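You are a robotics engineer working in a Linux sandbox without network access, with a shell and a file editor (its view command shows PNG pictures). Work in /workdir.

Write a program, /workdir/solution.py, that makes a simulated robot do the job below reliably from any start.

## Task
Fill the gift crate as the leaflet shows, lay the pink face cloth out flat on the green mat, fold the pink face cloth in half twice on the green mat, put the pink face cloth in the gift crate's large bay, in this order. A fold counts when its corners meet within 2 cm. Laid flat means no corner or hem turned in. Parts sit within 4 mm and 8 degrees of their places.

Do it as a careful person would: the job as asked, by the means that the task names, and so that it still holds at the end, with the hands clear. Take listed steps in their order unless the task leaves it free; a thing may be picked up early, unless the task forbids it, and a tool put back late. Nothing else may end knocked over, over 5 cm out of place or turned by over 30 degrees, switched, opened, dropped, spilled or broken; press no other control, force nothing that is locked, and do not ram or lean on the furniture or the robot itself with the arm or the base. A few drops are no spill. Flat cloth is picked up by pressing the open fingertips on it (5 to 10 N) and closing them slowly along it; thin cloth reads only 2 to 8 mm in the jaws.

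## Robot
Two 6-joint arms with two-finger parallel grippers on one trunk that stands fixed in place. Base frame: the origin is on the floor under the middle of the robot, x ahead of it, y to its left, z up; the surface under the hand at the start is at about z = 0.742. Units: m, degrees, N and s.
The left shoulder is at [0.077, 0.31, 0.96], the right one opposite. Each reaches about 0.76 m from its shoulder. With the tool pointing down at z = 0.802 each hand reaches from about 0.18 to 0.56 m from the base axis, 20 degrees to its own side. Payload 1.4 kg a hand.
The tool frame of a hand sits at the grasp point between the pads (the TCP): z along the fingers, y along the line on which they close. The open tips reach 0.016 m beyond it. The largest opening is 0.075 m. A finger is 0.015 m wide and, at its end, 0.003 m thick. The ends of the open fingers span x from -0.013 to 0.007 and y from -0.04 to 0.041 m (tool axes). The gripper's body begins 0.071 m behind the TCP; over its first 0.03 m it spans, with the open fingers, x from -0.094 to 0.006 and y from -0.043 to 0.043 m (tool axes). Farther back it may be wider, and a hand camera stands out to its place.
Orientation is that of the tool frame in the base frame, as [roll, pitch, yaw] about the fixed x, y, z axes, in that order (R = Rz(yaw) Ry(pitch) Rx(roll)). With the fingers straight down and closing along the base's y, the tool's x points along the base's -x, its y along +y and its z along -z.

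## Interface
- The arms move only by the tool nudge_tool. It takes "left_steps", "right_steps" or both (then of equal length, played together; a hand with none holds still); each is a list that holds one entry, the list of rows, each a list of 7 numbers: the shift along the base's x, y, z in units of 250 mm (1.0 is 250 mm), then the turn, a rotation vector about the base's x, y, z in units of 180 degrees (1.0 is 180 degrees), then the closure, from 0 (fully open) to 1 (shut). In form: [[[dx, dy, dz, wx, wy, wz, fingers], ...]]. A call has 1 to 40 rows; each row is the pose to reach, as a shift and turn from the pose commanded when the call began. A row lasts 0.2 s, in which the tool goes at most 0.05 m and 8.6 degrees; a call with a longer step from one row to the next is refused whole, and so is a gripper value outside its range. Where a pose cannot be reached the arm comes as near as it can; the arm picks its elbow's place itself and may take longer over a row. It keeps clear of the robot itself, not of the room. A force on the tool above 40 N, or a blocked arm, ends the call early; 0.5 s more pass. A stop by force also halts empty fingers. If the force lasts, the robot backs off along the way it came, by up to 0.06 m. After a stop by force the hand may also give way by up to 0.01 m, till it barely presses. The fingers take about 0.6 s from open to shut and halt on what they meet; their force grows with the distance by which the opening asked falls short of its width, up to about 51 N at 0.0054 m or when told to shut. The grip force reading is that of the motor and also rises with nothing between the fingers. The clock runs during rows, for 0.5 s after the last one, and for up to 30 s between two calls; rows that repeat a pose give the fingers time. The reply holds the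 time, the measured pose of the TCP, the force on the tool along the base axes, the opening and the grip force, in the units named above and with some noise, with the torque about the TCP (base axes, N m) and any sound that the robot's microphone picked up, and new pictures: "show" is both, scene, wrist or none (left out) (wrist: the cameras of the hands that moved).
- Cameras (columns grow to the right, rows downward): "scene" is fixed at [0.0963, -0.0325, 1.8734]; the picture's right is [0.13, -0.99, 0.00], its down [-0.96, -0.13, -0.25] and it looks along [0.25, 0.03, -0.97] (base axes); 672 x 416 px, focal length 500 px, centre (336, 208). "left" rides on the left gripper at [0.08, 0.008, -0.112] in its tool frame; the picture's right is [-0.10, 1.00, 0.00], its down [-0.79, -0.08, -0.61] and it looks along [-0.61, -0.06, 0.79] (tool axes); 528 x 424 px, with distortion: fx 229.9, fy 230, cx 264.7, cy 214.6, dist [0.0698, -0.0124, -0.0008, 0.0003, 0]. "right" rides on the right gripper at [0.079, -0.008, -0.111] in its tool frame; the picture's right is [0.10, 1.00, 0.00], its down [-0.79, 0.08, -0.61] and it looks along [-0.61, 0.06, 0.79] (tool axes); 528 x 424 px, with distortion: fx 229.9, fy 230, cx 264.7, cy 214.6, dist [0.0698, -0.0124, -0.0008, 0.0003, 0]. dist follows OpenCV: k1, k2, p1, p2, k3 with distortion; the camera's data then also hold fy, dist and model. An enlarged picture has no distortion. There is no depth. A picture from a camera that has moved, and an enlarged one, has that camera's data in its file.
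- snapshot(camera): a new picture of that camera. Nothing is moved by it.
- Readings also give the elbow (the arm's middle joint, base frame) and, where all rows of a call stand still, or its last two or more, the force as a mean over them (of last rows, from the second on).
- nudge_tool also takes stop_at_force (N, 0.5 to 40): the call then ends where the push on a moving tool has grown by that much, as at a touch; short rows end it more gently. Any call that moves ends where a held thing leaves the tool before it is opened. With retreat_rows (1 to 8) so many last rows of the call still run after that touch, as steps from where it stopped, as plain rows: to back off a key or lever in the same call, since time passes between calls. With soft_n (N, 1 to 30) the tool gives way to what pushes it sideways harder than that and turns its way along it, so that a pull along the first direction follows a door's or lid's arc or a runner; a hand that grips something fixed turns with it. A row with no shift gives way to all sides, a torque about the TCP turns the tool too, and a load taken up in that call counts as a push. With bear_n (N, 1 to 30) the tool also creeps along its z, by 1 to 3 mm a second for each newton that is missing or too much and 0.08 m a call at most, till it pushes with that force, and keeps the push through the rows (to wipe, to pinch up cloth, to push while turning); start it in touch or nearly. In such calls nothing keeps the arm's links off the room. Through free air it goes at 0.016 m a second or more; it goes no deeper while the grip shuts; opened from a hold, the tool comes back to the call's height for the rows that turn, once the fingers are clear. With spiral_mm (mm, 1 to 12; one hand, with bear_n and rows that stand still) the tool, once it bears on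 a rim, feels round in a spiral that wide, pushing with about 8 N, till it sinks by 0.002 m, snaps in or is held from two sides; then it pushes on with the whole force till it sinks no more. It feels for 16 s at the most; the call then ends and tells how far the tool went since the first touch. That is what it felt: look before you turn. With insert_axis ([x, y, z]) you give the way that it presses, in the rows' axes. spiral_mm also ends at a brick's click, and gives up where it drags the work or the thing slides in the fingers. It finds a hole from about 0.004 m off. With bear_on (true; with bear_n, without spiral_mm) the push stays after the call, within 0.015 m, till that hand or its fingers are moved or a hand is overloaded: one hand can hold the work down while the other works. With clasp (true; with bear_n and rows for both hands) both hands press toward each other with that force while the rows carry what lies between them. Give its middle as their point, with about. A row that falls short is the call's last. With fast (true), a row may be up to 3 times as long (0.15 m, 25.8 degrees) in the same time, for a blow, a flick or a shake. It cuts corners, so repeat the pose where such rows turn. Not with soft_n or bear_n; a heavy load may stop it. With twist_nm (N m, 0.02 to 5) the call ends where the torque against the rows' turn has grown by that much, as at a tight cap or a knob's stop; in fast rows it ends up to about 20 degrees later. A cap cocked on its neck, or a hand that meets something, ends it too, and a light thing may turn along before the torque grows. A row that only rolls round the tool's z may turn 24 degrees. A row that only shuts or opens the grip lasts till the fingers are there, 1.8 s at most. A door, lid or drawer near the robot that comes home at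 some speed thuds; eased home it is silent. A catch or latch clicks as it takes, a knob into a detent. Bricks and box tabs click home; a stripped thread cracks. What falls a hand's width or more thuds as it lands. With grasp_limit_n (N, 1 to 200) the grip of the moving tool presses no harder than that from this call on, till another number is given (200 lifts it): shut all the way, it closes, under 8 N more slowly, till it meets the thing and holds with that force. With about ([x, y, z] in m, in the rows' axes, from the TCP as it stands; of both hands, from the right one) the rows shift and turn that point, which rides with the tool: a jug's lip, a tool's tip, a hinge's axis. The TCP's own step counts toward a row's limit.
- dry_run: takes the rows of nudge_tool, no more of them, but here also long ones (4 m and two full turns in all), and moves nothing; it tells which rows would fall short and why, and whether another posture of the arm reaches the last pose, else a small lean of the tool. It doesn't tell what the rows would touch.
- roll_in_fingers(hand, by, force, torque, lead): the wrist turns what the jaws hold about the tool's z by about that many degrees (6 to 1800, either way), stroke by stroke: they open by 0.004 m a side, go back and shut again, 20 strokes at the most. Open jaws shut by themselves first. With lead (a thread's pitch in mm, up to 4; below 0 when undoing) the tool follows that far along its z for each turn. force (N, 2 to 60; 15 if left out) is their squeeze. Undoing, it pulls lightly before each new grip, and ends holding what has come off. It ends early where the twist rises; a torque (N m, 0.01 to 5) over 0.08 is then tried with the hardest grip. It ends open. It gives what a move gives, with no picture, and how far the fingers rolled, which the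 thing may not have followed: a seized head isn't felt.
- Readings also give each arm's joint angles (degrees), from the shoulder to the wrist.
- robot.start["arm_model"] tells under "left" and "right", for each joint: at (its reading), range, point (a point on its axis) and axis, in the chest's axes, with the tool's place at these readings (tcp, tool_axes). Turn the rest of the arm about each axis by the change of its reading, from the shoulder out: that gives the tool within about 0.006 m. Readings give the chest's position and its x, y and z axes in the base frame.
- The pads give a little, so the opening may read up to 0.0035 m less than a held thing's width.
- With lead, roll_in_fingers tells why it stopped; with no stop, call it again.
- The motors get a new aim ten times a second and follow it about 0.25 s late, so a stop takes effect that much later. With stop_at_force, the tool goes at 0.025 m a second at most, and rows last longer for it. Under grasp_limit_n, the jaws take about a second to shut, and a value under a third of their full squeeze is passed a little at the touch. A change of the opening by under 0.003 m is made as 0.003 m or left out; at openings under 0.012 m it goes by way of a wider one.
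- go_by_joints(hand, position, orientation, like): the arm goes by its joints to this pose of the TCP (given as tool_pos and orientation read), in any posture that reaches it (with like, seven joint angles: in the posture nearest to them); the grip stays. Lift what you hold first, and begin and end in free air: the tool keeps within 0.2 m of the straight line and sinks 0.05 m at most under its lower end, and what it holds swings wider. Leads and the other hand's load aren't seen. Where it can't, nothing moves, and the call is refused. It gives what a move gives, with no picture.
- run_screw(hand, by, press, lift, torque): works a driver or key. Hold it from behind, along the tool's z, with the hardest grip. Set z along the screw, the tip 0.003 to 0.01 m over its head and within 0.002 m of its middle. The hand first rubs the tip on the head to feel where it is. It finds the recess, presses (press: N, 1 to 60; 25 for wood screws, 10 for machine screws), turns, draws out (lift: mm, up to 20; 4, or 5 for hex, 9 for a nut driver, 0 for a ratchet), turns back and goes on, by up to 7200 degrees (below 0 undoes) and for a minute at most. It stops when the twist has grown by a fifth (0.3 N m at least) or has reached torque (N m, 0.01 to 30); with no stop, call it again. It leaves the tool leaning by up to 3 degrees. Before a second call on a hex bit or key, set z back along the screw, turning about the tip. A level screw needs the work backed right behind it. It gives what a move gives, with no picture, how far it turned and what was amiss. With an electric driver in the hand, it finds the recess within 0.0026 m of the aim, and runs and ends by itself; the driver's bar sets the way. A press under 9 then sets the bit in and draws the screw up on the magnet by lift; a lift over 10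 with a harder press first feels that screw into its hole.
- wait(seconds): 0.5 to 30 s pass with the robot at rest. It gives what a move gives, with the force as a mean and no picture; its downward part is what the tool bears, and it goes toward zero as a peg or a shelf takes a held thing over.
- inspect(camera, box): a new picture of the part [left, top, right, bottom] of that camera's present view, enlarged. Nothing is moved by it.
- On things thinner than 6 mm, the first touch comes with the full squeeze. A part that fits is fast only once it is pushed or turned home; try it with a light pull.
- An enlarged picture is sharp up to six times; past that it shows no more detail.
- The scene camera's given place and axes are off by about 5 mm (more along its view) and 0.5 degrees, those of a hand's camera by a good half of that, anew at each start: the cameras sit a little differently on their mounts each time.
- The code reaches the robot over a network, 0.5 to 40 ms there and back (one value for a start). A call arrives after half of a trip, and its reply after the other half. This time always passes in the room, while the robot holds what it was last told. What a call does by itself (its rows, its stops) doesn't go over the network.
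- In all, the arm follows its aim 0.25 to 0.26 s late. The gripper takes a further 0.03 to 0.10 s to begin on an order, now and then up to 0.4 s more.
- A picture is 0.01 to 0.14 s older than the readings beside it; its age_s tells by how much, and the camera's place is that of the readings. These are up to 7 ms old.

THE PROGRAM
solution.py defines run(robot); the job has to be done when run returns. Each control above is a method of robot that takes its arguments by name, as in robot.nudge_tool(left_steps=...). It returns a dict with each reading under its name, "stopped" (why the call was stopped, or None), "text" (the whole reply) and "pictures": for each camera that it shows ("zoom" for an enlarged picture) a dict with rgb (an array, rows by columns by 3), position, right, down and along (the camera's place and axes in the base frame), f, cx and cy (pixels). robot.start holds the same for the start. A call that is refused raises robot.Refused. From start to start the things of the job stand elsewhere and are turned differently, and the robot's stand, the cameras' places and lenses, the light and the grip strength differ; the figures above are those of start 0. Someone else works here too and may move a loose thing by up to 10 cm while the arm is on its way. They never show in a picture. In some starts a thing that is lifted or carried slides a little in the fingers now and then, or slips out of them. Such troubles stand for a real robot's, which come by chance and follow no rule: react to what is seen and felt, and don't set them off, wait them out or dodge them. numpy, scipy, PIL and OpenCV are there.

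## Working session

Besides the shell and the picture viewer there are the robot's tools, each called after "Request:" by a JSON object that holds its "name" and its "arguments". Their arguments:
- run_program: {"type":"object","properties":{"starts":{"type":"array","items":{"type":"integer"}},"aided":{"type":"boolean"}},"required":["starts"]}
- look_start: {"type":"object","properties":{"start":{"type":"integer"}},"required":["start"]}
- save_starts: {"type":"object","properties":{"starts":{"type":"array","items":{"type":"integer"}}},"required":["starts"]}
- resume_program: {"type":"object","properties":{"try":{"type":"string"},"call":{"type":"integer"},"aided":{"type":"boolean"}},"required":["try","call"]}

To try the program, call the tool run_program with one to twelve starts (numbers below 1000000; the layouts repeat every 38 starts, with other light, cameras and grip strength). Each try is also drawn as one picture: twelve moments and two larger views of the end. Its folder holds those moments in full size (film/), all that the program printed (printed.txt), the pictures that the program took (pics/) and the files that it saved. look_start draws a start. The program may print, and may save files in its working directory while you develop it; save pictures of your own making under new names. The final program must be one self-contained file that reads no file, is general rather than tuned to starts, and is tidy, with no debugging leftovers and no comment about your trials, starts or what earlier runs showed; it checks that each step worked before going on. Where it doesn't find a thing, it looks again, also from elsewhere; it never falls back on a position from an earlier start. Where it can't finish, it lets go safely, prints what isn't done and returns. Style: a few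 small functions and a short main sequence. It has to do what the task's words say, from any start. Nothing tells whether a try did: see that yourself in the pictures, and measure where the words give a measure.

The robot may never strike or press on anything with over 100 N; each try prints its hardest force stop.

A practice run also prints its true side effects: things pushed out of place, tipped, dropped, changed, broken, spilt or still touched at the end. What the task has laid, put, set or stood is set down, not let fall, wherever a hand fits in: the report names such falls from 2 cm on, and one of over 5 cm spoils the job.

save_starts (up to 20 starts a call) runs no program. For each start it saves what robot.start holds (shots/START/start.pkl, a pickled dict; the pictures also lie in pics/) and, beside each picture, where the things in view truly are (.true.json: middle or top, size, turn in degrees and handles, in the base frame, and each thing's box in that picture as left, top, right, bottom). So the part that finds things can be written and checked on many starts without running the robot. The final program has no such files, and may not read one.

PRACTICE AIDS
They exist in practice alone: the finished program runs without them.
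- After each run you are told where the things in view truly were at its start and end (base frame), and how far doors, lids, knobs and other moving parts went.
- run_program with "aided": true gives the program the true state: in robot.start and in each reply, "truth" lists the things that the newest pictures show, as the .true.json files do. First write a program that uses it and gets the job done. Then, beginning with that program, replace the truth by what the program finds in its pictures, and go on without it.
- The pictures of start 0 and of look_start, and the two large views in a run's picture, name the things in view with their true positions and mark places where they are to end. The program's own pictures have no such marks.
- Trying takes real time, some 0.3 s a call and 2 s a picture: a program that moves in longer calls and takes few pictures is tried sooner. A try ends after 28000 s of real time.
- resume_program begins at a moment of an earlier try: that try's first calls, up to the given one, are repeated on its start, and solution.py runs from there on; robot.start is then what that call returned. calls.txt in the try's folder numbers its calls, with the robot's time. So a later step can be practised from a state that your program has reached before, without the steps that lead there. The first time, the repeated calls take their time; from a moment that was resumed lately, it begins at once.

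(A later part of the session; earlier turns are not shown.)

```bash
cd /workdir && grep -v -E "left\?|TEXT" runs/048_start27/log.txt | cut -c1-170 | sed -n '8,62p'; grep -c TEXT runs/048_start27/log.txt; grep TEXT runs/048_start27/log.txt | sed 's/out of reach, approached as far as the arm can//' | cut -c1-150 | head -8
```

```text
 60   114 hover True [9.0, 0.8, 1.5] err [1.9, -0.0, 1.0] tilt 0 fit 0.9/0.99
 64   119 down [1.7, -0.7, 0.7] gap 0.0554
 69   128 held [0.8, 1.1, -0.2] [-0.3 -0.8  0.4] err [0.7, 1.3, 1.0] tilt 1 fit 0.8/0.93
 72   131  aim [-2.6, 0.8, -27.8] crate 220 0.83 z 0.7729 f [0. 0. 1.]
 75   133  aim [-0.5, -0.4, -14.6] crate 177 0.82 z 0.7729 f [-0. -0.  1.]
 78   136  aim [0.2, -1.5, -1.9] crate 171 0.89 z 0.7731 f [ 0. -1.  1.]
 81   139  aim [0.2, -1.8, -2.0] crate 167 0.87 z 0.7729 f [ 1. -1.  1.]
 85   143 PLAN round soap 10.8 left yaw -30 lean 10 roll 0 gap 75 to [265,-165,742] yaw -120 tip 0
 89   153 hover True [-1.7, -0.7, -1.2] err [-1.2, -0.1, -0.2] tilt 0 fit 1.0/0.93
 94   159 down [-2.5, 0.8, 2.4] gap 0.0496
 97   165 held [0.5, -0.7, -1.1] [-0. -0.  0.] err [-1.6, 1.3, 0.5] tilt 1 fit 0.7/0.99
101   170 stood 1.6 fit 0.7/0.99
103   173 PLAN round soap 5.4 right yaw 45 lean -0 roll 0 gap 75 to [228,-309,782] yaw -0 tip 0.0
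108   188 hover True [5.0, 1.5, -0.5] err [0.2, 0.7, -0.5] tilt 0 fit 1.0/1.00
111   192 down [2.5, 0.7, -0.1] gap 0.0499
116   197 held [0.7, 0.5, 0.3] [0. 0. 0.] err [0.9, 1.0, -0.4] tilt 0 fit 0.7/0.94
125   205 held [-0.2, 0.0, -0.1] [0. 0. 0.] err [1.2, 0.9, -0.2] tilt 1 fit 0.7/0.95
134   213 held [-0.3, 0.1, -0.0] [ 0.  0. -0.] err [0.6, 0.8, 0.7] tilt 0 fit 0.7/0.96
143   221 held [0.2, -0.0, 0.2] [ 0.  0. -0.] err [0.8, 1.5, 0.4] tilt 1 fit 0.7/0.95
150   231 held [-1.4, -0.5, -0.3] [-0.  0.  0.] err [1.7, -0.7, 0.6] tilt 1 fit 0.7/1.00
155   235 stood 0.3 fit 0.7/1.00
157   239 PLAN round soap 5.2 right yaw 90 lean -0 roll 0 gap 75 to [229,-309,779] yaw -0 tip 0.0
160   243 hover True [2.3, -1.2, -0.5] err [1.1, 0.5, -0.5] tilt 0 fit 1.0/0.85
163   247 down [0.2, 1.9, -0.4] gap 0.0502
168   254 held [0.8, -0.1, -0.6] [0. 0. 0.] err [0.5, 0.7, 0.4] tilt 1 fit 0.7/0.90
178   261 held [-0.1, -0.1, -0.2] [0. 0. 0.] err [-0.5, 0.0, 2.2] tilt 1 fit 0.6/0.99
184   265 held [0.1, 0.1, -0.1] [0. 0. 0.] err [-0.4, 0.1, 1.7] tilt 1 fit 0.6/0.99
190   269 held [0.0, -0.1, 0.0] [0. 0. 0.] err [-0.1, 0.1, 1.9] tilt 1 fit 0.6/0.98
193   271 held [0.1, 0.1, 0.2] [0. 0. 0.] err [0.1, -0.0, 1.9] tilt 1 fit 0.6/0.98
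197   279 stood 11.1 fit 0.6/0.98
199   282 PLAN round soap 5.4 right yaw 91 lean -0 roll 0 gap 75 to [229,-309,779] yaw -0 tip 0.0
202   284 hover True [-1.9, 3.7, 0.9] err [-0.3, 3.9, -5.1] tilt 16 fit 1.0/0.80
205   289 down [0.7, 1.9, 0.8] gap 0.0506
210   296 held [1.6, 3.8, -6.8] [-15.5   4.2  -1.1] err [1.1, 0.5, 0.6] tilt 16 fit 0.7/0.91
213   299  aim [-0.0, -0.5, -17.7] crate 252 0.93 z 0.7716 f [-1.  1.  1.]
216   301  aim [0.5, -0.3, -6.7] crate 250 0.91 z 0.7716 f [-0.  0.  2.]
219   303  aim [2.1, 0.3, -6.9] crate 254 0.92 z 0.7719 f [-1. -0. -0.]
224   308 held [-0.1, 0.0, -0.2] [-0.  0. -0.] err [0.3, 0.9, 1.4] tilt 1 fit 0.7/0.91
227   311  aim [1.9, -2.4, -20.1] crate 261 0.95 z 0.7719 f [-0.  0.  1.]
230   313  aim [2.3, -1.3, -6.9] crate 255 0.93 z 0.7719 f [0. 0. 3.]
233   315  aim [2.9, -0.8, -7.0] crate 254 0.93 z 0.7714 f [ 1.  1. 10.]
236   318  aim [6.0, -0.1, -6.7] crate 249 0.91 z 0.7712 f [ 3.  1. 13.]
239   320  aim [6.4, 0.1, -6.5] crate 253 0.92 z 0.7713 f [ 1.  1. 15.]
242   322  aim [6.5, 0.5, -7.1] crate 254 0.93 z 0.7711 f [-0.  0. 15.]
245   324  aim [9.6, 0.8, -7.6] crate 255 0.92 z 0.7723 f [2. 0. 0.]
250   329 held [-0.0, -0.3, -0.0] [-0. -0. -0.] err [1.0, 0.1, 0.9] tilt 1 fit 0.7/0.88
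253   332  aim [-1.2, -0.1, -20.1] crate 251 0.92 z 0.7719 f [-0.  1.  1.]
256   334  aim [2.6, -0.5, -7.0] crate 248 0.91 z 0.7718 f [-1.  0.  4.]
259   337  aim [2.7, -0.2, -6.9] crate 247 0.90 z 0.7714 f [ 2.  0. 11.]
262   339  aim [5.4, -0.3, -6.9] crate 255 0.93 z 0.7710 f [ 2.  0. 15.]
265   341  aim [5.2, -0.0, -6.6] crate 254 0.92 z 0.7712 f [ 3.  0. 18.]
268   343  aim [4.9, 0.3, -6.4] crate 254 0.93 z 0.7712 f [ 2.  0. 19.]
271   346  aim [11.1, 0.5, -7.4] crate 251 0.91 z 0.7723 f [ 2. -0.  2.]
276   350 held [0.1, 0.0, 0.1] [-0. -0. -0.] err [0.4, 0.3, 1.3] tilt 1 fit 0.7/0.90
279   354  aim [-0.3, -0.7, -21.9] crate 254 0.93 z 0.7721 f [0. 0. 1.]
41
  TEXT 173 nudge_tool right hand : row 1 (row 1: the arm would meet the robot's body; short by 0.01 m and 0.0 degrees)
  TEXT 179 nudge_tool right hand : row 1 (row 1: the arm would meet the robot's body; short by 0.03 m and 0.0 degrees)
  TEXT 185 nudge_tool right hand : row 1 (row 1: the arm would meet the robot's body; short by 0.03 m and 0.0 degrees)
  TEXT 191 nudge_tool right hand : row 1 (row 1: the arm would meet the robot's body; short by 0.029 m and 0.0 degrees)
  TEXT 303 nudge_tool right hand : row 1 (row 1: the arm would meet the robot's body; short by 0.006 m and 2.0 degrees)
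  TEXT 306 nudge_tool right hand : row 3 (row 3: the arm would meet the robot's body; short by 0.008 m and 0.0 degrees)
  TEXT 307 nudge_tool right hand : row 1 (row 1: the arm would meet the robot's body; short by 0.027 m and 0.0 degrees)
  TEXT 320 nudge_tool right hand : row 5 (row 5: the arm would meet the robot's body; short by 0.007 m and 0.0 degrees)
```

```bash
cd /workdir && wc -l src/*.py && ls runs | tail -15 && cat mk.sh clean.sh
```

```text
   105 src/a_geometry.py
   223 src/b_view.py
   169 src/c_arm.py
   345 src/d_rig.py
   298 src/e_things.py
   128 src/f_bench.py
   447 src/g_parts.py
   163 src/h_cloth.py
   280 src/i_fold.py
    72 src/j_main.py
  2230 total
047_start23
047_start3
047_start8
048_start24
048_start25
048_start26
048_start27
048_start28
048_start29
048_start30
048_start31
048_start32
048_start33
048_start34
048_start35
#!/bin/bash
cd /workdir; cat src/*.py > solution.py; for f in "$@"; do cat dev/$f.py >> solution.py; done; python3 -m py_compile solution.py && python3 tmp/lint.py solution.py && echo built
#!/bin/bash
cd /workdir; cat src/*.py | grep -v -E '^\s*((note\w*|film|brief)\(.*\)|(part|self)\.fit = \w+)$' > solution.py
python3 -m py_compile solution.py && python3 tmp/lint.py solution.py x; grep -n -E 'tune\(|note|film\(|brief|\bmm\(|log\(' solution.py; wc -l solution.py
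```

```bash
cd /workdir && cat src/g_parts.py
```

```text
# ---------------------------------------------------------------- planning how to move a part

PAD = np.array([-0.002, 0.0, 0.008])  # the middle of the finger pads, in tool axes
ROOMY = 0.018
LEANS = (-40, -33, -22, -10, 0, 10, 20, 30, 38, 45, 50, 54, 58)


@dataclass
class Grasp:
    """A tool's pose in a part's frame, and the opening with which it comes and goes."""
    offset: np.ndarray
    turn: np.ndarray
    opening: float

    def on(self, position, axes):
        return position + axes @ self.offset, axes @ self.turn


@dataclass
class Setting:
    """How a held part is set down: on what place, with the jaws along what yaw, and tipped how far about them."""
    place: np.ndarray
    yaw: float
    tip: float = 0.0
    toll: float = 0.0

    def pose(self, part, grasp):
        axes = spin(self.yaw) @ tipped(self.tip) @ spin(-bearing(grasp.turn[:, 1]))
        return self.place - at(axes[:, 2] * part.size[2] / 2, (np.concatenate(part.shape) @ axes[2]).min()), axes


@dataclass
class Plan:
    """How a hand takes a part, where it sets it down, and how much room (m) that leaves."""
    score: float
    arm: Arm
    goal: Goal = None
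    setting: Setting = None


def grasps(part, leans):
    """Ways to take a part, cheapest first: the cost, and the hand as its fingers begin to close."""
    found, bottom, square = [], part.heights.min(), bearing(part.axes[:, 2 if part.is_lying else 1])
    for lean, spare in itertools.product(leans, (0.024, 0.013)):
        opening, ways = min(part.size[0] + spare, OPEN), [(0, 180), [0], [0], [0]]
        if part.is_round and not part.is_lying:
            ways = [np.arange(0, 360, 15 if lean < 45 else 7.5), [0], [0], [0] if lean < 45 else [0, -0.006]]
        elif part.is_round:
            ways[1:3] = (0, -15, 15, -30, 30)[:5 if spare > 0.02 else 3], (0, -15, 15)
        elif not part.is_lying and len(leans) > 1 and opening == OPEN:
            ways[1:] = (0, -12, 12, -22, 22), (0, -12, 12), (0, -0.02, 0.02)
        for yaw, askew, roll, along in itertools.product(*ways):
            ahead = at(heading(square + yaw), 0)
            turn = spin(askew) @ rot(np.radians(roll) * ahead) @ fingers_down(square + yaw, lean)
            tool = part.along(part.grip) + along * ahead - turn @ PAD
            tool[2] = max(tool[2], bottom + 0.004 - (np.concatenate(both_fingers(FINGER_EDGE, opening)) @ turn[2]).min())
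            cost = (1e-4 * abs(lean) + 2e-4 * abs(askew) + 5e-4 * abs(roll) + 0.2 * (0.024 - spare)
                    + (0.7 if part.is_round else 0.1) * abs(along) + 0.04 * abs(turn[:2, 1] @ part.axes[:2, 2]) * (not part.is_lying))
            found.append((cost, Goal(tool, turn, opening)))
    return sorted(found, key=lambda way: way[0])


def as_held(part, tool, turn, opening):
    """The grasp that comes of shutting the jaws at this pose: they turn the part square to them and centre it."""
    jaws, own, grip = turn[:, 1], part.axes[:, 2 if part.is_round else 0], part.along(part.grip)
    along = (own @ jaws) * jaws
    axes = towards(own, own - along if part.is_round else along) @ part.axes
    foot = grip + ((tool - grip) @ jaws) * jaws - part.grip * axes[:, 2]
    return Grasp((tool - foot) @ axes, axes.T @ turn, opening)


def ease(bench, arm, part, tool, turn, opening):
    """The room (m) that a hand has at a part in this pose, less tolls for nearing the joints' limits and for failures."""
    if arm.slack(tool, turn) < -8:
        return -1.0
    read = bench.rig.reading(arm, tool, turn)
    slack = min(arm.slack(*read), arm.slack(read[0] + 0.04 * UP, read[1]))
    points, radii = hand_points(tool, turn, opening)
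    room = min((bench.room(points + np.multiply.outer([0, 0.02, 0.045], UP)[:, None], part) - radii).min(),
               2 * ((points[:, 2] - radii).min() - TABLE_Z) + 0.006, 0.7 * off_stand(*read, opening) + 0.002, ROOMY)
    failures = sum(length(tool - old) < 0.02 and length(rotvec(turn @ old_turn.T)) < 0.3 for old, old_turn in arm.failures)
    return room - 0.0007 * max(9 - slack, 0) - 0.004 * max(-slack, 0) - 1e-5 * abs(arm.inverse(*read)[6]) - 0.012 * failures


def best_setting(bench, arm, part, grasp, settings):
    """The ease of the easiest of these settings for a held part, and that setting."""
    best = (-2.0, None)
    for setting in sorted(settings, key=lambda setting: setting.toll):
        if ROOMY - setting.toll <= best[0]:
            break
        score = ease(bench, arm, part, *grasp.on(*setting.pose(part, grasp)), grasp.opening) - setting.toll
        best = max(best, (score, setting), key=lambda pair: pair[0])
    return best


def best_plan(bench, arm, part, leans, settings):
    """The easiest way for a hand to take a part with one of these leans, and bring it to one of these settings."""
    best, known = Plan(-1.0, arm), {}
    for cost, goal in grasps(part, leans):
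        if ROOMY - cost <= best.score:
            break
        taking = ease(bench, arm, part, goal.position, goal.turn, goal.opening)
        if taking - cost > max(best.score, -0.05):
            held = as_held(part, goal.position, goal.turn, goal.opening)
            key = tuple(np.rint(np.r_[held.turn[2] / 0.06, held.offset @ held.turn / 0.004, held.opening / 0.001]))
            if key not in known:
                known[key] = best_setting(bench, arm, part, held, settings)
            setting_down, setting = known[key]
            score = min(taking, setting_down) - cost + 0.2 * (max(taking, setting_down) - ROOMY)
            if score > best.score:
                best = Plan(score, arm, goal, setting)
    return best


def relay_places(bench, part):
    """Level, free places that both hands reach, away from the table's edge, the roomiest first."""
    rig = bench.rig
    points = grid(np.array([0.4, 0.0]), 0.3, 0.015).reshape(-1, 2)
    beyond = rig.off_mat(points)
    points = at(points, np.where(beyond < 0, MAT_Z, TABLE_Z))
    right, left = (length(points[:, :2] - arm.base[:2]) for arm in (rig.right, rig.left))
    score = (np.minimum(bench.room(points + 0.004 * UP, part), max(part.size[:2]) / 2 + 0.03)
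             - 0.15 * np.maximum(left - 0.45, 0) - np.maximum(right - 0.45, 0) - 0.5 * np.maximum(0.25 - points[:, 0], 0)
             - 0.06 * np.maximum(rig.mat[0] - 0.06 - points[:, 0], 0) - 0.001 * (left + right)
             - (abs(beyond) < max(part.size[:2]) / 2 + 0.004) - (bench.crate.beyond(points) < 0.05))
    places = []
    for i in np.argsort(-score)[:150]:
        if score[i] > score.max() - 0.02 and all(length(points[i] - place) > 0.04 for place in places):
            places.append(points[i])
    return places[:4]


def relay_settings(bench, part, on_side):
    """Ways to set a part down on the table, upright or else on its side, with tolls for what makes the next grasp hard."""
    def hardship(arms, place, yaws, lean, opening):
        return ROOMY - max(ease(bench, arm, part, place, fingers_down(yaw, lean), opening) for arm in arms for yaw in yaws)

    rig, settings = bench.rig, []
    for (rank, place), yaw in itertools.product(enumerate(relay_places(bench, part)), np.arange(0, 360, 15)):
        toll = 0 if part.is_round else hardship([rig.right], place + 0.025 * UP, (yaw + 90, yaw - 90), 0, OPEN)
        settings.append(Setting(place, yaw, 0, 0.001 * rank + toll))
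        if on_side:
            toll = 0.012 + hardship(rig.arms, place + (part.size[1] / 2 + 0.009) * UP, [yaw + 90], 42, part.size[0] + 0.013)
            settings += [Setting(place, yaw, 90, toll), Setting(place, yaw + 180, -90, toll)]
    return settings


def relay_plan(bench, part, relayed=False):
    """How a hand brings a part to a better place on the table. One that lies there already is stood up."""
    best, settings = Plan(-1.0, None), relay_settings(bench, part, part.axes[2, 2] < (-0.7 if relayed else 0.7))
    for arm in sorted(bench.rig.arms, key=lambda arm: arm.distance(part.middle)):
        if best.score < 0.008:
            best = max(best, best_plan(bench, arm, part, LEANS, settings), key=lambda plan: plan.score)
    return best


def crate_plan(bench, part):
    """How the right hand puts a part in its place."""
    if part.axes[2, 2] < 0.99:
        return Plan(-1.0, None)
    yaws = bearing(bench.crate.axes[:, 0]) + np.arange(0, 360, 15 if part.is_round else 180)
    return best_plan(bench, bench.rig.right, part, [0], [Setting(bench.crate.place(part.place), yaw) for yaw in yaws])


# ---------------------------------------------------------------- filling the crate

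class Lost(Exception):
    """A part has left the fingers, or is not where it was."""


def lower(rig, arm, depth, force=5):
    """Go straight down till the hand meets something."""
    end = arm.position - depth * UP
    for limit in (force, 2 * force):
        start = arm.position[2]
        stopped = rig.shift(arm, end - arm.position, stop_at_force=limit)
        if not stopped or arm.position[2] - end[2] < 0.004 or start - arm.position[2] < 0.001:
            break


def holds(arm, part):
    return arm.opening == 0 and abs(arm.gap - part.size[0] + 0.002) < 0.006


def let_go(rig, arm, part, opening):
    rig.fingers(arm, opening, rows=3)
    rig.shift(arm, max(part.heights.max() + 0.04 - rig.pose(arm)[0][2], 0.04) * UP)


def take(bench, part, plan):
    """Pick a part up. Returns how it sits in the hand, or None if it was missed."""
    rig, arm, goal, before = bench.rig, plan.arm, plan.goal, replace(part)
    rise = (part.heights.max() + 0.048 - goal.position[2]) * UP
    rig.park(rig.other(arm))
    rig.travel(arm, goal.position + rise, goal.turn, goal.opening)
    view = rig.look(arm.name)
    there = bench.refit(view, part)
    note(rig, f'hover {there} {mm(part.middle - before.middle)}', view, part)
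    if not there or length(part.middle - before.middle) > 0.015:
        raise Lost
    turned = rot(UP * rotvec(part.axes @ before.axes.T) * (part.is_lying or not part.is_round))
    tool, turn = part.middle + turned @ (goal.position - before.middle), turned @ goal.turn
    rig.settle({arm: Goal(tool + rise - 0.025 * UP, turn)}, 0.002)
    rig.go(arm, tool, turn, stop_at_force=8)
    if rig.pose(arm)[0][2] - tool[2] > 0.004:
        lower(rig, arm, rig.pose(arm)[0][2] - tool[2], 8)
    off = rig.pose(arm)[0] - tool
    if off[2] < 0.007 and length(off[:2]) < 0.008:
        rig.fingers(arm, 0, rows=4)
    note(rig, f'down {mm(off)} gap {arm.gap:.4f}')
    if holds(arm, part):
        return as_held(part, *rig.pose(arm), goal.opening)
    arm.failures.append((tool, turn))
    let_go(rig, arm, part, goal.opening)
    return None


def in_hand(rig, arm, part, grasp):
    """Take a held part's pose from the hand's."""
    tool, turn = rig.pose(arm)
    part.axes = turn @ grasp.turn.T
    part.position = tool - part.axes @ grasp.offset


def look_at_held(bench, arm, part, grasp, enlarged=False):
    """A view of a held part, which gets the pose that this grasp gives it."""
    in_hand(bench.rig, arm, part, grasp)
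    frame = block(np.add(part.size[:2], 0.03), 0, part.size[2]) @ part.axes.T + part.position
    view = bench.rig.look(arm.name, frame if enlarged else None)
    if not holds(arm, part):
        raise Lost
    in_hand(bench.rig, arm, part, grasp)
    return view


def measured_hold(bench, arm, part, grasp):
    """The grasp as an enlarged picture shows it."""
    view = bench.apart_from(look_at_held(bench, arm, part, grasp, enlarged=True), part)
    found, fit = fit_part(view, part, LOOSE * ([1, 1, 1, 0.05, 0.05, 0.05] if part.is_round else 1))
    for spread in (LOOSE, 3 * LOOSE):
        slid, better = fit_part(view, part, spread) if fit.score < 0.85 else (found, fit)
        if better.score > fit.score + 0.12:
            found, fit = slid, better
    if is_shown(view, found, fit):
        part.position, part.axes = found.position, found.axes
    tool, turn = bench.rig.pose(arm)
    new = Grasp(part.axes.T @ (tool - part.position), part.axes.T @ turn, grasp.opening)
    part.fit = fit
    note(bench.rig, f'held {mm(new.offset - grasp.offset)} {np.degrees(rotvec(new.turn @ grasp.turn.T)).round(1)}', view, part)
    return new


def carry(bench, arm, part, grasp, position, axes):
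    """Take a held part over everything on the table to this pose."""
    in_hand(bench.rig, arm, part, grasp)
    hang = max(lowest(*grasp.on(one.position, one.axes)) - one.heights.min()
               for one in (part, replace(part, position=position, axes=axes)))
    bench.rig.travel(arm, *grasp.on(position, axes), floor=SAFE_Z + max(hang, 0), speed=0.18)


def stand(bench, arm, part, grasp, setting=None):
    """Set a held part down on the table: so, or where the hand does not get there, in another way."""
    rig = bench.rig
    for _ in range(3):
        setting = setting or best_setting(bench, arm, part, grasp, relay_settings(bench, part, True))[1]
        position, axes = setting.pose(part, grasp)
        carry(bench, arm, part, grasp, position + 0.03 * UP, axes)
        grasp = measured_hold(bench, arm, part, grasp)
        position, axes = setting.pose(part, grasp)
        tool, turn = grasp.on(position + 0.01 * UP, axes)
        rig.settle({arm: Goal(tool, turn)}, 0.002)
        if length(rig.pose(arm)[0] - tool) < 0.007:
            break
        arm.failures.append(grasp.on(position, axes))
        setting = None
    lower(rig, arm, rig.pose(arm)[0][2] - tool[2] + 0.015)
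    in_hand(rig, arm, part, grasp)
    part.position, part.axes = at(part.position, position[2]), towards(part.axes[:, 2], axes[:, 2]) @ part.axes
    note(rig, f'stood {(rig.pose(arm)[0][2] - tool[2] + 0.01) * 1000:.1f}', None, part)
    let_go(rig, arm, part, grasp.opening)


def free_hand(bench, arm, part):
    """Open a hand, after setting down by touch what it may still hold."""
    rig = bench.rig
    if arm.opening == 0 and arm.gap > 0.008:
        place = relay_places(bench, part)[0]
        turn = spin(arm.outward(place) - arm.outward(arm.position)) @ rig.pose(arm)[1]
        rig.travel(arm, place + 0.13 * UP, turn, floor=SAFE_Z + 0.05)
        lower(rig, arm, 0.13 - TIP)
        part.position = place
        rig.fingers(arm, OPEN, rows=3)
    rig.shift(arm, 0.05 * UP)


def aim(bench, arm, part, grasp):
    """Look at a held part over its place. Returns its way there, or None if it has slid in the fingers."""
    view = look_at_held(bench, arm, part, grasp)
    if not bench.find_crate(view):
        return None
    way = bench.crate.place(part.place) - part.position
    note(bench.rig, f' aim {mm(way)} crate {bench.fit.met.sum()} {bench.fit.share:.2f} z {bench.crate.position[2]:.4f} f {arm.force.round(0)}', None, None)
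    return None if bench.has_left(view, part, FIXED) else way


def lower_in(bench, arm, part, grasp, yaw):
    """Lower a held part into its place, correcting by sight on the way down. Returns whether it is home."""
    rig, depth = bench.rig, max(INSERT_Z - part.place[2], 0)
    for height in (0.02, 0.006, 0.003, 0.003, 0.003, 0.003):
        axes = bench.crate.axes @ spin(yaw) if height > 0.003 else part.axes
        tool, turn = grasp.on(bench.crate.place(part.place) + (depth + height) * UP, axes)
        rig.move({arm: [Goal(tool + max(height, 0.005) * UP, turn), Goal(tool)]}, 0.1,
                 **({"stop_at_force": 12} if height < 0.02 else {}))
        way = aim(bench, arm, part, grasp)
        if way is None:
            return False
        if -way[2] < depth + 0.007 and length(way[:2]) < (0.0007 if depth else 0.0015):
            break
    for _ in range(3):
        before = way[2]
        rig.shift(arm, way * [0.5, 0.5, 1] - 0.001 * UP, stop_at_force=10)
        way = aim(bench, arm, part, grasp)
        if way is None or way[2] > -0.001 or way[2] < before + 0.001:
            break
    return way is not None and way[2] > -0.0055 and length(way[:2]) < 0.003


def insert(bench, arm, part, grasp, setting):
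    """Put a held part in its place in the crate, or if it does not go in, back on the table."""
    yaw = setting.yaw - bearing(grasp.turn[:, 1]) - bearing(bench.crate.axes[:, 0])
    yaw = yaw if part.is_round else 180 * round(yaw / 180)
    for _ in range(4):
        carry(bench, arm, part, grasp, bench.crate.place(part.place + [0.09, 0, 0.05]), bench.crate.axes @ spin(yaw))
        found = bench.find_crate(look_at_held(bench, arm, part, grasp))
        grasp = measured_hold(bench, arm, part, grasp)
        if found and lower_in(bench, arm, part, grasp, yaw):
            let_go(bench.rig, arm, part, min(grasp.opening, part.size[0] + 0.01))
            if not bench.shows_seated(bench.rig.look(arm.name), part):
                raise Lost
            bench.seated.append(part)
            return
    stand(bench, arm, part, grasp)


def make_room_at_crate(bench):
    """Where the crate stands too close to the robot for the hand to fit in between, ease it a little farther off."""
    rig, arm, moved = bench.rig, bench.rig.right, 0.0
    for _ in range(3):
        turn = bench.crate.axes @ fingers_down(-90)
        lack = 0.006 - off_stand(*rig.reading(arm, bench.crate.place(at(POCKET, 0.78)), turn), 0.068)
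        if lack < 0.002 or moved > 0.033:
            return
        before, ahead = bench.crate.position, bench.crate.axes[:, 0]
        start = bench.crate.place(np.array([0.112, 0, 0.757 + TIP]))
        rig.park(rig.left)
        rig.travel(arm, start + 0.03 * UP, bench.crate.axes @ fingers_down(0), 0.05)
        if not bench.refit_crate(rig.look(arm.name), 0.01):
            return
        push = min(lack + 0.004, 0.038 - moved)
        start = bench.crate.place(np.array([0.112, 0, 0.757 + TIP]))
        rig.go(arm, start, stop_at_force=10)
        rig.go(arm, start + (0.016 + push) * ahead, stop_at_force=15)
        rig.move({arm: [Goal(start + push * ahead), Goal(start + push * ahead + 0.06 * UP - 0.05 * ahead)]}, 0.1)
        bench.crate.position = before + push * ahead
        bench.refit_crate(rig.look(arm.name), 0.01)
        moved += (bench.crate.position - before) @ ahead
        note(rig, f'crate lack {lack:.4f} moved {moved:.4f}', None, None)


def next_move(bench, part, relayed):
    """The part to move, its plan, and what to do with it: into its place, to a better place, or out of this one's way."""
    direct = crate_plan(bench, part)
    if direct.score > (-0.01 if relayed else 0.004):
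        return part, direct, insert
    plan = relay_plan(bench, part, relayed)
    for other in bench.others(part) if max(plan.score, direct.score) < 0 else []:
        if other not in bench.seated and length(other.position - part.position) < 0.16:
            place, other.position = other.position, None
            gain = relay_plan(bench, part, relayed).score - plan.score
            other.position = place
            if gain > 0.004 and (aside := relay_plan(bench, other)).score > plan.score:
                return other, aside, stand
    return (part, direct, insert) if direct.score > plan.score else (part, plan, stand)


def move_part(bench, part, plan, set_down):
    """Carry out a plan. Returns whether it held; a part that is lost on the way is looked for."""
    note_plan(bench, part, plan)
    if plan.goal is None:
        raise Trouble(f"the {part.name} is out of reach")
    try:
        grasp = take(bench, part, plan)
        if grasp:
            set_down(bench, plan.arm, part, grasp, plan.setting)
        return grasp is not None
    except Lost:
        note(bench.rig, 'LOST', None, part)
        free_hand(bench, plan.arm, part)
        bench.search(part, part.position)
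        return False


def fill_crate(bench):
    """Put each part that is not yet in its place there, in the leaflet's order."""
    for part in bench.parts:
        relayed = False
        for attempt in range(12):
            if part.position is None:
                bench.survey([other for other in bench.parts if other not in bench.seated], attempt % 3)
            elif part not in bench.seated:
                moved, *how = next_move(bench, part, relayed)
                relayed = move_part(bench, moved, *how) and moved is part
        if part not in bench.seated:
            raise Trouble(f"the {part.name} is not in its place")


def find_things(bench):
    """Find the mat, the crate and the parts."""
    find_mat(bench.rig)
    bench.rig.look("scene")
    for attempt in range(3):
        bench.survey(bench.parts, attempt)
        if bench.crate:
            make_room_at_crate(bench)
            return
    raise Trouble("the crate was not found")


def check_crate(bench):
    """Find the crate again, and put back any part that no view shows in its place."""
    rig = bench.rig
    for _ in range(2):
        before = bench.crate
        views = look_along(rig, before.place(block(CRATE_SIZE, RIM_Z, 0.82)), [bearing(before.axes[:, 0])])[1]
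        if not any(map(bench.find_crate, views)):
            raise Trouble("the crate was not found")
        if length(bench.crate.position - before.position) < 0.02:
            break
    for part in bench.seated[::-1]:
        covered = any(length(other.place[:2] - part.place[:2]) < 0.01 and other.place[2] > part.place[2] for other in bench.seated)
        if not covered and not any(bench.shows_seated(view, part) for view in views):
            note(rig, 'UNSEATED ' + part.name)
            bench.seated.remove(part)
            part.position = None
    fill_crate(bench)
```

```bash
cd /workdir && cat src/d_rig.py
```

```text
# ---------------------------------------------------------------- moving and looking

SAFE_Z = 0.835  # above everything that stands on the table within reach


@dataclass
class Goal:
    """A pose of a tool and an opening of its fingers; what is left out stays as it is."""
    position: np.ndarray = None
    turn: np.ndarray = None
    opening: float = None


def lowest(position, turn):
    """Height of the lowest point of a hand."""
    points, radii = hand_points(position, turn)
    return (points[:, 2] - radii).min()


def off_stand(position, turn, opening=OPEN):
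    """How far a hand at this read pose keeps from the plate that the arms stand on."""
    points, radii = hand_points(position, turn, opening)
    beyond = np.stack([points[:, 0] - 0.162, abs(points[:, 1]) - 0.45, points[:, 2] - 0.855], 1)
    return (length(np.maximum(beyond, 0)) + np.minimum(beyond.max(1), 0) - radii).min()


def in_steps(paths, shift_limit, turn_limit):
    """Paths of poses and openings, by hand, cut into steps that are no longer than this and keep time."""
    rows = {arm: path[:1] for arm, path in paths.items()}
    for stops in list(zip(*paths.values()))[1:]:
        legs = {arm: (rows[arm][-1], stop[0] - rows[arm][-1][0], rotvec(stop[1] @ rows[arm][-1][1].T), stop[2])
                for arm, stop in zip(paths, stops)}
        count = int(np.ceil(max(max(length(shift) / shift_limit, length(turn) / turn_limit, 1e-3)
                                for _, shift, turn, _ in legs.values())))
        for arm, ((position, axes, opening), shift, turn, wanted) in legs.items():
            rows[arm] += [(position + t * shift, rot(t * turn) @ axes, opening + t * (wanted - opening))
                          for t in np.arange(1, count + 1) / count]
    return rows


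def mat_edge(inside, outside):
    return is_green(inside) * is_table(outside)


def finger_edge(inside, _outside):
    return ramp(length(inside[..., :2] - [-0.03, 0.1]), 0.25, 0.15) * ramp(inside[..., 2], -0.4, -0.7)


class Rig:
    """The robot, moved and seen in true coordinates."""

    def __init__(self, robot):
        self.robot = robot
        self.left, self.right = self.arms = [Arm(name, robot.start) for name in ("left", "right")]
        self.frames = {name: [0, 0, *picture["rgb"].shape[1::-1]] for name, picture in robot.start["pictures"].items()}
        self.whites, self.wide = {}, {}
        self.calibration = Calibration()
        self.mat, self.mat_yaw = None, 0.0

    def other(self, arm):
        return self.right if arm is self.left else self.left

    def nearer(self, place):
        return min(self.arms, key=lambda arm: arm.distance(place))

    def call(self, control, **arguments):
        reply = getattr(self.robot, control)(**arguments)
        for arm in self.arms:
            arm.read(reply)
        return reply

    def corrected(self, arm, position, turn, joints):
        twist = self.calibration.twist(Stance.of(arm.name, position, arm, joints))
        true_turn = rot(twist[3:]) @ turn
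        return position + twist[:3] + true_turn @ arm.finger_offset, true_turn

    def pose(self, arm):
        """The true position and axes of a tool."""
        return self.corrected(arm, arm.position, arm.turn, arm.joints)

    def reading(self, arm, position, turn):
        """The pose that is read when the tool truly has this one."""
        read, read_turn = position, turn
        for _ in range(2):
            true, true_turn = self.corrected(arm, read, read_turn, arm.inverse(read, read_turn))
            read, read_turn = read + position - true, turn @ true_turn.T @ read_turn
        return read, read_turn

    def slack(self, arm, position, turn):
        return arm.slack(*self.reading(arm, position, turn))

    def play(self, rows, **options):
        """Send rows of read poses and openings, by hand. Returns why the motion stopped early, or None."""
        origins, count = {arm: (arm.position, arm.turn) for arm in rows}, max(map(len, rows.values()))
        for first in range(0, count, 40):
            steps = {}
            for arm, path in rows.items():
                (position, turn), part = origins[arm], (path + path[-1:] * (count - len(path)))[first:first + 40]
                steps[arm.name + "_steps"] = [[[*((p - position) / 0.25).tolist(), *(rotvec(t @ turn.T) / np.pi).tolist(),
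                                                float(np.clip(1 - o / OPEN, 0, 1))] for p, t, o in part]]
                origins[arm], arm.opening = part[-1][:2], part[-1][2]
            stopped = self.call("nudge_tool", **steps, **options)["stopped"]
            if stopped:
                return stopped
        return None

    def through(self, paths, speed=0.2, rest=0, **options):
        """Move in straight lines through read poses and openings, all hands in step, at up to speed (m/s)."""
        rows = in_steps({arm: [(arm.position, arm.turn, arm.opening), *path] for arm, path in paths.items()},
                        0.2 * speed, min(0.13, speed))
        rows = in_steps({arm: path[:1] + [(*arm.within_reach(p, t), o) for p, t, o in path[1:]]
                         for arm, path in rows.items()}, 0.048, 0.145)
        stopped = self.play({arm: path[1:] + path[-1:] * rest for arm, path in rows.items()}, **options)
        if not stopped and any(length(arm.position - path[-1][0]) > 0.025 for arm, path in rows.items()):
            return "the hand did not get there"
        return stopped

    def move(self, goals, speed=0.2, **options):
        """Move in straight lines through each hand's list of goals."""
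        paths = {}
        for arm, wanted in goals.items():
            (position, turn), opening, paths[arm] = self.pose(arm), arm.opening, []
            for goal in wanted:
                position = position if goal.position is None else np.asarray(goal.position, float)
                turn = turn if goal.turn is None else goal.turn
                opening = opening if goal.opening is None else goal.opening
                paths[arm].append((*self.reading(arm, position, turn), opening))
        return self.through(paths, speed, **options)

    def go(self, arm, position=None, turn=None, opening=None, speed=0.2, **options):
        return self.move({arm: [Goal(position, turn, opening)]}, speed, **options)

    def shift(self, arm, by, speed=0.1, **options):
        return self.through({arm: [(arm.position + by, arm.turn, arm.opening)]}, speed, **options)

    def settle(self, goals, within=0.0015, speed=0.1, **options):
        """Go to a pose with each hand, and again while friction leaves one short of it."""
        for _ in range(3):
            stopped = self.move({arm: [goal] for arm, goal in goals.items()}, speed, **options)
            if stopped or all(length(self.pose(arm)[0] - goal.position) < within for arm, goal in goals.items()):
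                return stopped
        return None

    def fingers(self, arm, opening, rows=2, **options):
        steps = [(arm.position, arm.turn, arm.opening + (opening - arm.opening) * (i + 1) / rows) for i in range(rows)]
        return self.play({arm: steps + steps[-1:]}, **options)

    def off_leaflets(self, points):
        """How far these points keep from where leaflets may lean behind the mat."""
        return 0.195 + 0.35 * (points[..., 2] - TABLE_Z) - (points[..., :2] - self.mat) @ heading(self.mat_yaw)

    def in_the_clear(self, arm, position, turn, floor):
        """A read pose raised above floor, and the same drawn back from the leaflets."""
        raised = position + UP * max(floor - lowest(position, turn), 0)
        for _ in range(15):
            raised = raised + UP * 0.01 * (off_stand(raised, turn) < 0.012)
        points, radii = hand_points(raised, turn)
        back = 0 if self.mat is None else max((radii - self.off_leaflets(points)).max(), 0)
        return raised, raised - back * at(heading(arm.outward(position)), 0)

    def travel(self, arm, position, turn, opening=None, floor=SAFE_Z, speed=0.22):
        """Go by the joints, with the hand above floor and clear of the leaflets between the two ends."""
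        opening = arm.opening if opening is None else opening
        end = self.reading(arm, np.asarray(position, float), turn)
        out, back = self.in_the_clear(arm, arm.position, arm.turn, floor), self.in_the_clear(arm, *end, floor)
        first, last = arm.inverse(out[1], arm.turn), arm.inverse(back[1], end[1])
        path = [(p, arm.turn, arm.opening) for p in out]
        for t in np.linspace(0, 1, int(abs(last - first).max() / 14) + 2)[1:-1]:
            p, axes, _ = arm.forward(first + t * (last - first))
            path.append((self.in_the_clear(arm, p, axes, floor)[1], axes, opening))
        path += [(p, end[1], opening) for p in (back[1], back[0], end[0])]
        before = [arm.position] + [p for p, _, _ in path]
        path = [stop for stop, p in zip(path[:-1], before) if length(stop[0] - p) > 0.003] + path[-1:]
        stretched = min(first[3], last[3]) < ELBOW_STRAIGHT + 20
        return self.through({arm: path}, 0.6 * speed if stretched else speed)

    def park(self, arm):
        """Take a hand out of the other's way."""
        position, turn = arm.base + [0.17, arm.side * 0.24, 0.02], fingers_down(arm.side * 55)
        if length(arm.position - position) > 0.04:
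            self.travel(arm, position, turn, OPEN, floor=0.9)

    def picture(self, camera, box):
        """A picture with the camera's pose as it is read."""
        data = self.robot.inspect(camera=camera, box=[int(round(b)) for b in box])["pictures"]["zoom"]
        view = View(data["rgb"].astype(np.float32), np.array(data["position"]),
                    np.stack([data["right"], data["down"], data["along"]], 1), data["f"],
                    np.array([data["cx"], data["cy"]]), hidden=np.zeros(data["rgb"].shape[:2], np.uint8))
        if box == self.frames[camera]:
            self.whites[camera] = table_white(view.rgb, self.whites.get(camera))
            self.wide[camera] = view.f, view.centre
        view.white = self.whites[camera]
        return view

    def look(self, camera, at_points=None):
        """A view by a camera, the whole or enlarged on some points, with its pose refined on the mat's edges."""
        arm = next((arm for arm in self.arms if arm.name == camera), None)
        if arm is not None:
            self.call("wait", seconds=0.5)
        pivot = arm.position if arm else np.array([0.1, 0.0, 1.8])
        stance = Stance.of(camera, pivot, arm, arm.joints) if arm else Stance.of(camera, pivot)
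        view = self.picture(camera, self.frames[camera] if at_points is None else self.box(camera, at_points))
        if arm is not None:
            view = self.without_hand(arm, view)
        if self.mat is not None:
            edges, twist = polyline(at(self.mat_corners(), MAT_Z), 70), self.calibration.twist(stance)
            fit = fit_outline(view.shifted(twist, pivot), lambda x: pixel_pairs(view.shifted(twist + x, pivot), edges),
                              self.calibration.doubt(stance), mat_edge)
            if fit.met.sum() >= 15 and fit.share > 0.25:
                self.calibration.learn(stance, fit.x, fit.information)
        return view.shifted(self.calibration.twist(stance), pivot)

    def box(self, camera, points):
        """The part of a camera's picture in which these points lie."""
        arm = next((arm for arm in self.arms if arm.name == camera), None)
        if arm is None:
            position, axes = self.scene_pose
        else:
            position, turn = self.pose(arm)
            position = position + turn @ (arm.mount[0] - arm.finger_offset)
            axes = turn @ arm.mount[1]
        pixels = View(None, position, axes, *self.wide[camera]).project(points)
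        size = np.array(self.frames[camera][2:])
        half = np.minimum((np.ptp(pixels, axis=0) / 2 + 6).clip(size / 12), size / 2)
        middle = np.clip((pixels.max(0) + pixels.min(0)) / 2, half, size - half)
        return [*(middle - half), *(middle + half)]

    def without_hand(self, arm, view):
        """Mask the hand in its own camera's picture, and measure where the open fingers are."""
        if len(arm.finger_fits) < 5 and arm.gap > OPEN - 0.001:
            one, two = both_fingers(FINGER_EDGE, OPEN)
            edges = np.r_[polyline(one, 7, False), polyline(two[::-1], 7, False)]
            fit = fit_outline(view, lambda x: pixel_pairs(view, placed(edges, arm.position + arm.turn @ x, arm.turn)),
                              np.eye(3) * 0.003 ** 2, finger_edge)
            if fit.met.sum() > 0.6 * len(edges):
                arm.finger_fits.append((fit.x, fit.information))
        pieces = (*both_fingers(np.r_[FINGER_EDGE, FINGER_BASE], arm.gap), PALM)
        return view.without([arm.position + (piece + arm.finger_offset) @ arm.turn.T for piece in pieces])

    def mat_corners(self):
        return rectangle(MAT_SIZE, self.mat, self.mat_yaw)

    def off_mat(self, points):
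        """How far these points lie outside the mat."""
        return (abs((points[..., :2] - self.mat) @ spin(self.mat_yaw)[:2, :2]) - MAT_SIZE / 2).max(-1)

    def on_mat(self, x, y):
        """A place given from the mat's middle along its sides."""
        return self.mat + spin(self.mat_yaw)[:2, :2] @ [x, y]


def grid(centre, half, step):
    """Points of a level square grid: rows go along y and columns along x."""
    ticks = np.arange(-half, half + step / 2, step)
    return np.stack(np.meshgrid(ticks, ticks), -1) + centre[:2]


def from_above(view, points, z):
    """The tints that a view shows at points of a level plane, and whether it shows them."""
    pixels = view.project(at(points, z))
    return view.tint(view.sample(view.rgb, pixels)), view.shows(pixels)


def best_match(evidence, points, size, yaws, border=0.0, is_round=False):
    """Where a rectangle or a disc best covers the evidence on a grid, with none in its border: score, place, yaw."""
    step, found = points[0, 1, 0] - points[0, 0, 0], []
    around = grid(np.zeros(2), step * np.ceil((length(size) / 2 + border) / step), step)
    for yaw in yaws:
        beyond = length(around) - size[0] / 2 if is_round else (abs(around @ spin(yaw)[:2, :2]) - np.divide(size, 2)).max(-1)
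        inside, outside = ramp(beyond, step / 2, -step / 2), (beyond > border / 3) & (beyond < border)
        kernel = np.float32(inside / inside.sum() - outside / max(outside.sum(), 1))
        score = cv2.GaussianBlur(cv2.filter2D(np.float32(evidence), -1, kernel), (0, 0), 0.7)
        found.append((score.max() - 1e-5 * abs(yaw), np.unravel_index(score.argmax(), score.shape), yaw))
    score, cell, yaw = max(found)
    return score, points[cell], yaw


def find_mat(rig):
    """Find the green mat, by the fixed camera and the hands' cameras."""
    points = grid(np.array([0.45, 0.0]), 0.7, 0.005)
    for attempt in range(3):
        evidence = 0
        for camera, trust in (("scene", 1.0), ("left", 0.2), ("right", 0.2)):
            view = rig.look(camera)
            colours, seen = from_above(view, points, MAT_Z)
            evidence += trust * seen * (is_green(colours) - is_table(colours))
            if camera == "scene":
                rig.scene_pose = view.position, view.axes
        score, place, yaw = best_match(evidence, points, MAT_SIZE, np.arange(-30, 30.1, 1.5))
        if score > (0.45 if attempt == 0 else 0.2):
            rig.mat, rig.mat_yaw = place, yaw
            return
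        for arm in rig.arms:
            rig.travel(arm, arm.base + [0.22, arm.side * (0.2 - 0.3 * attempt), 0.03],
                       fingers_down(arm.side * 15 * (1 - 3 * attempt)))
    raise Trouble("the green mat was not found")


def clear_of_room(rig, position, turn):
    """Whether a hand keeps above the things on the table, and off the robot's stand and the leaflets."""
    points, radii = hand_points(position, turn)
    return (lowest(position, turn) > SAFE_Z and off_stand(position, turn) > 0.025 and points[:, 0].min() > 0.1
            and (rig.off_leaflets(points) > radii).all())


def viewpoints(rig, arm, points, distances=(0.26, 0.32, 0.38, 0.44, 0.5, 0.56), along=-UP):
    """Poses from which a hand's camera shows these points past its fingers, best first, each with its yaw."""
    middle, found = points.mean(0), []
    for yaw, lean, distance in itertools.product(arm.outward(middle) + np.arange(-105, 106, 15), (-12, 0, 12, 24, 36), distances):
        turn = fingers_down(yaw, lean)
        axes = turn @ arm.mount[1]
        sight = axes @ unit(np.array([0, -0.46, 1]))
        eye = middle - distance * sight
        position = eye - turn @ arm.mount[0]
        if arm.slack(position, turn) < 7 or not clear_of_room(rig, position, turn):
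            continue
        local = (points - eye) @ axes
        u, v = local[:, :2].T / local[:, 2]
        margin = np.minimum(np.minimum(1.05 - abs(u), v + 0.88), np.clip(0.8 * (abs(u) - 0.35), 0, 0.5) - 0.12 - v)
        over_stand = points[:, 0] + (eye[0] - points[:, 0]) * (0.89 - points[:, 2]) / (eye[2] - points[:, 2]) - 0.17
        missed = np.minimum(np.minimum(margin, 3 * over_stand), 0).mean()
        effort = abs(arm.inverse(position, turn) - arm.joints).max() / 400
        found.append((30 * missed - distance + sight @ along - effort, yaw, position, turn))
    return [pose[1:] for pose in sorted(found, key=lambda pose: -pose[0])]


def tour(rig, arm, points, count, apart=40, **options):
    """Take a hand's camera to places, some degrees apart, from which it sees these points."""
    used = []
    for yaw, position, turn in viewpoints(rig, arm, points, **options):
        if len(used) < count and all(abs(wrap(yaw - old)) >= apart for old in used):
            used.append(yaw)
            rig.travel(arm, position, turn)
            yield



def look_along(rig, region, ways):
    """Whole and enlarged views of a region by the nearer hand: from straight above, and aslant along these bearings."""
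    arm, distances = rig.nearer(region.mean(0)), min(np.ptp(region[:, 0]), 0.14) + np.array([0.11, 0.15, 0.19, 0.25])
    rig.park(rig.other(arm))
    views = [(rig.look(arm.name), rig.look(arm.name, region)) for sight in [-UP] + [unit(at(heading(way), -1)) for way in ways]
             for _ in tour(rig, arm, region, 1, distances=distances, along=3 * sight)]
    return [whole for whole, _ in views], [enlarged for _, enlarged in views]
```

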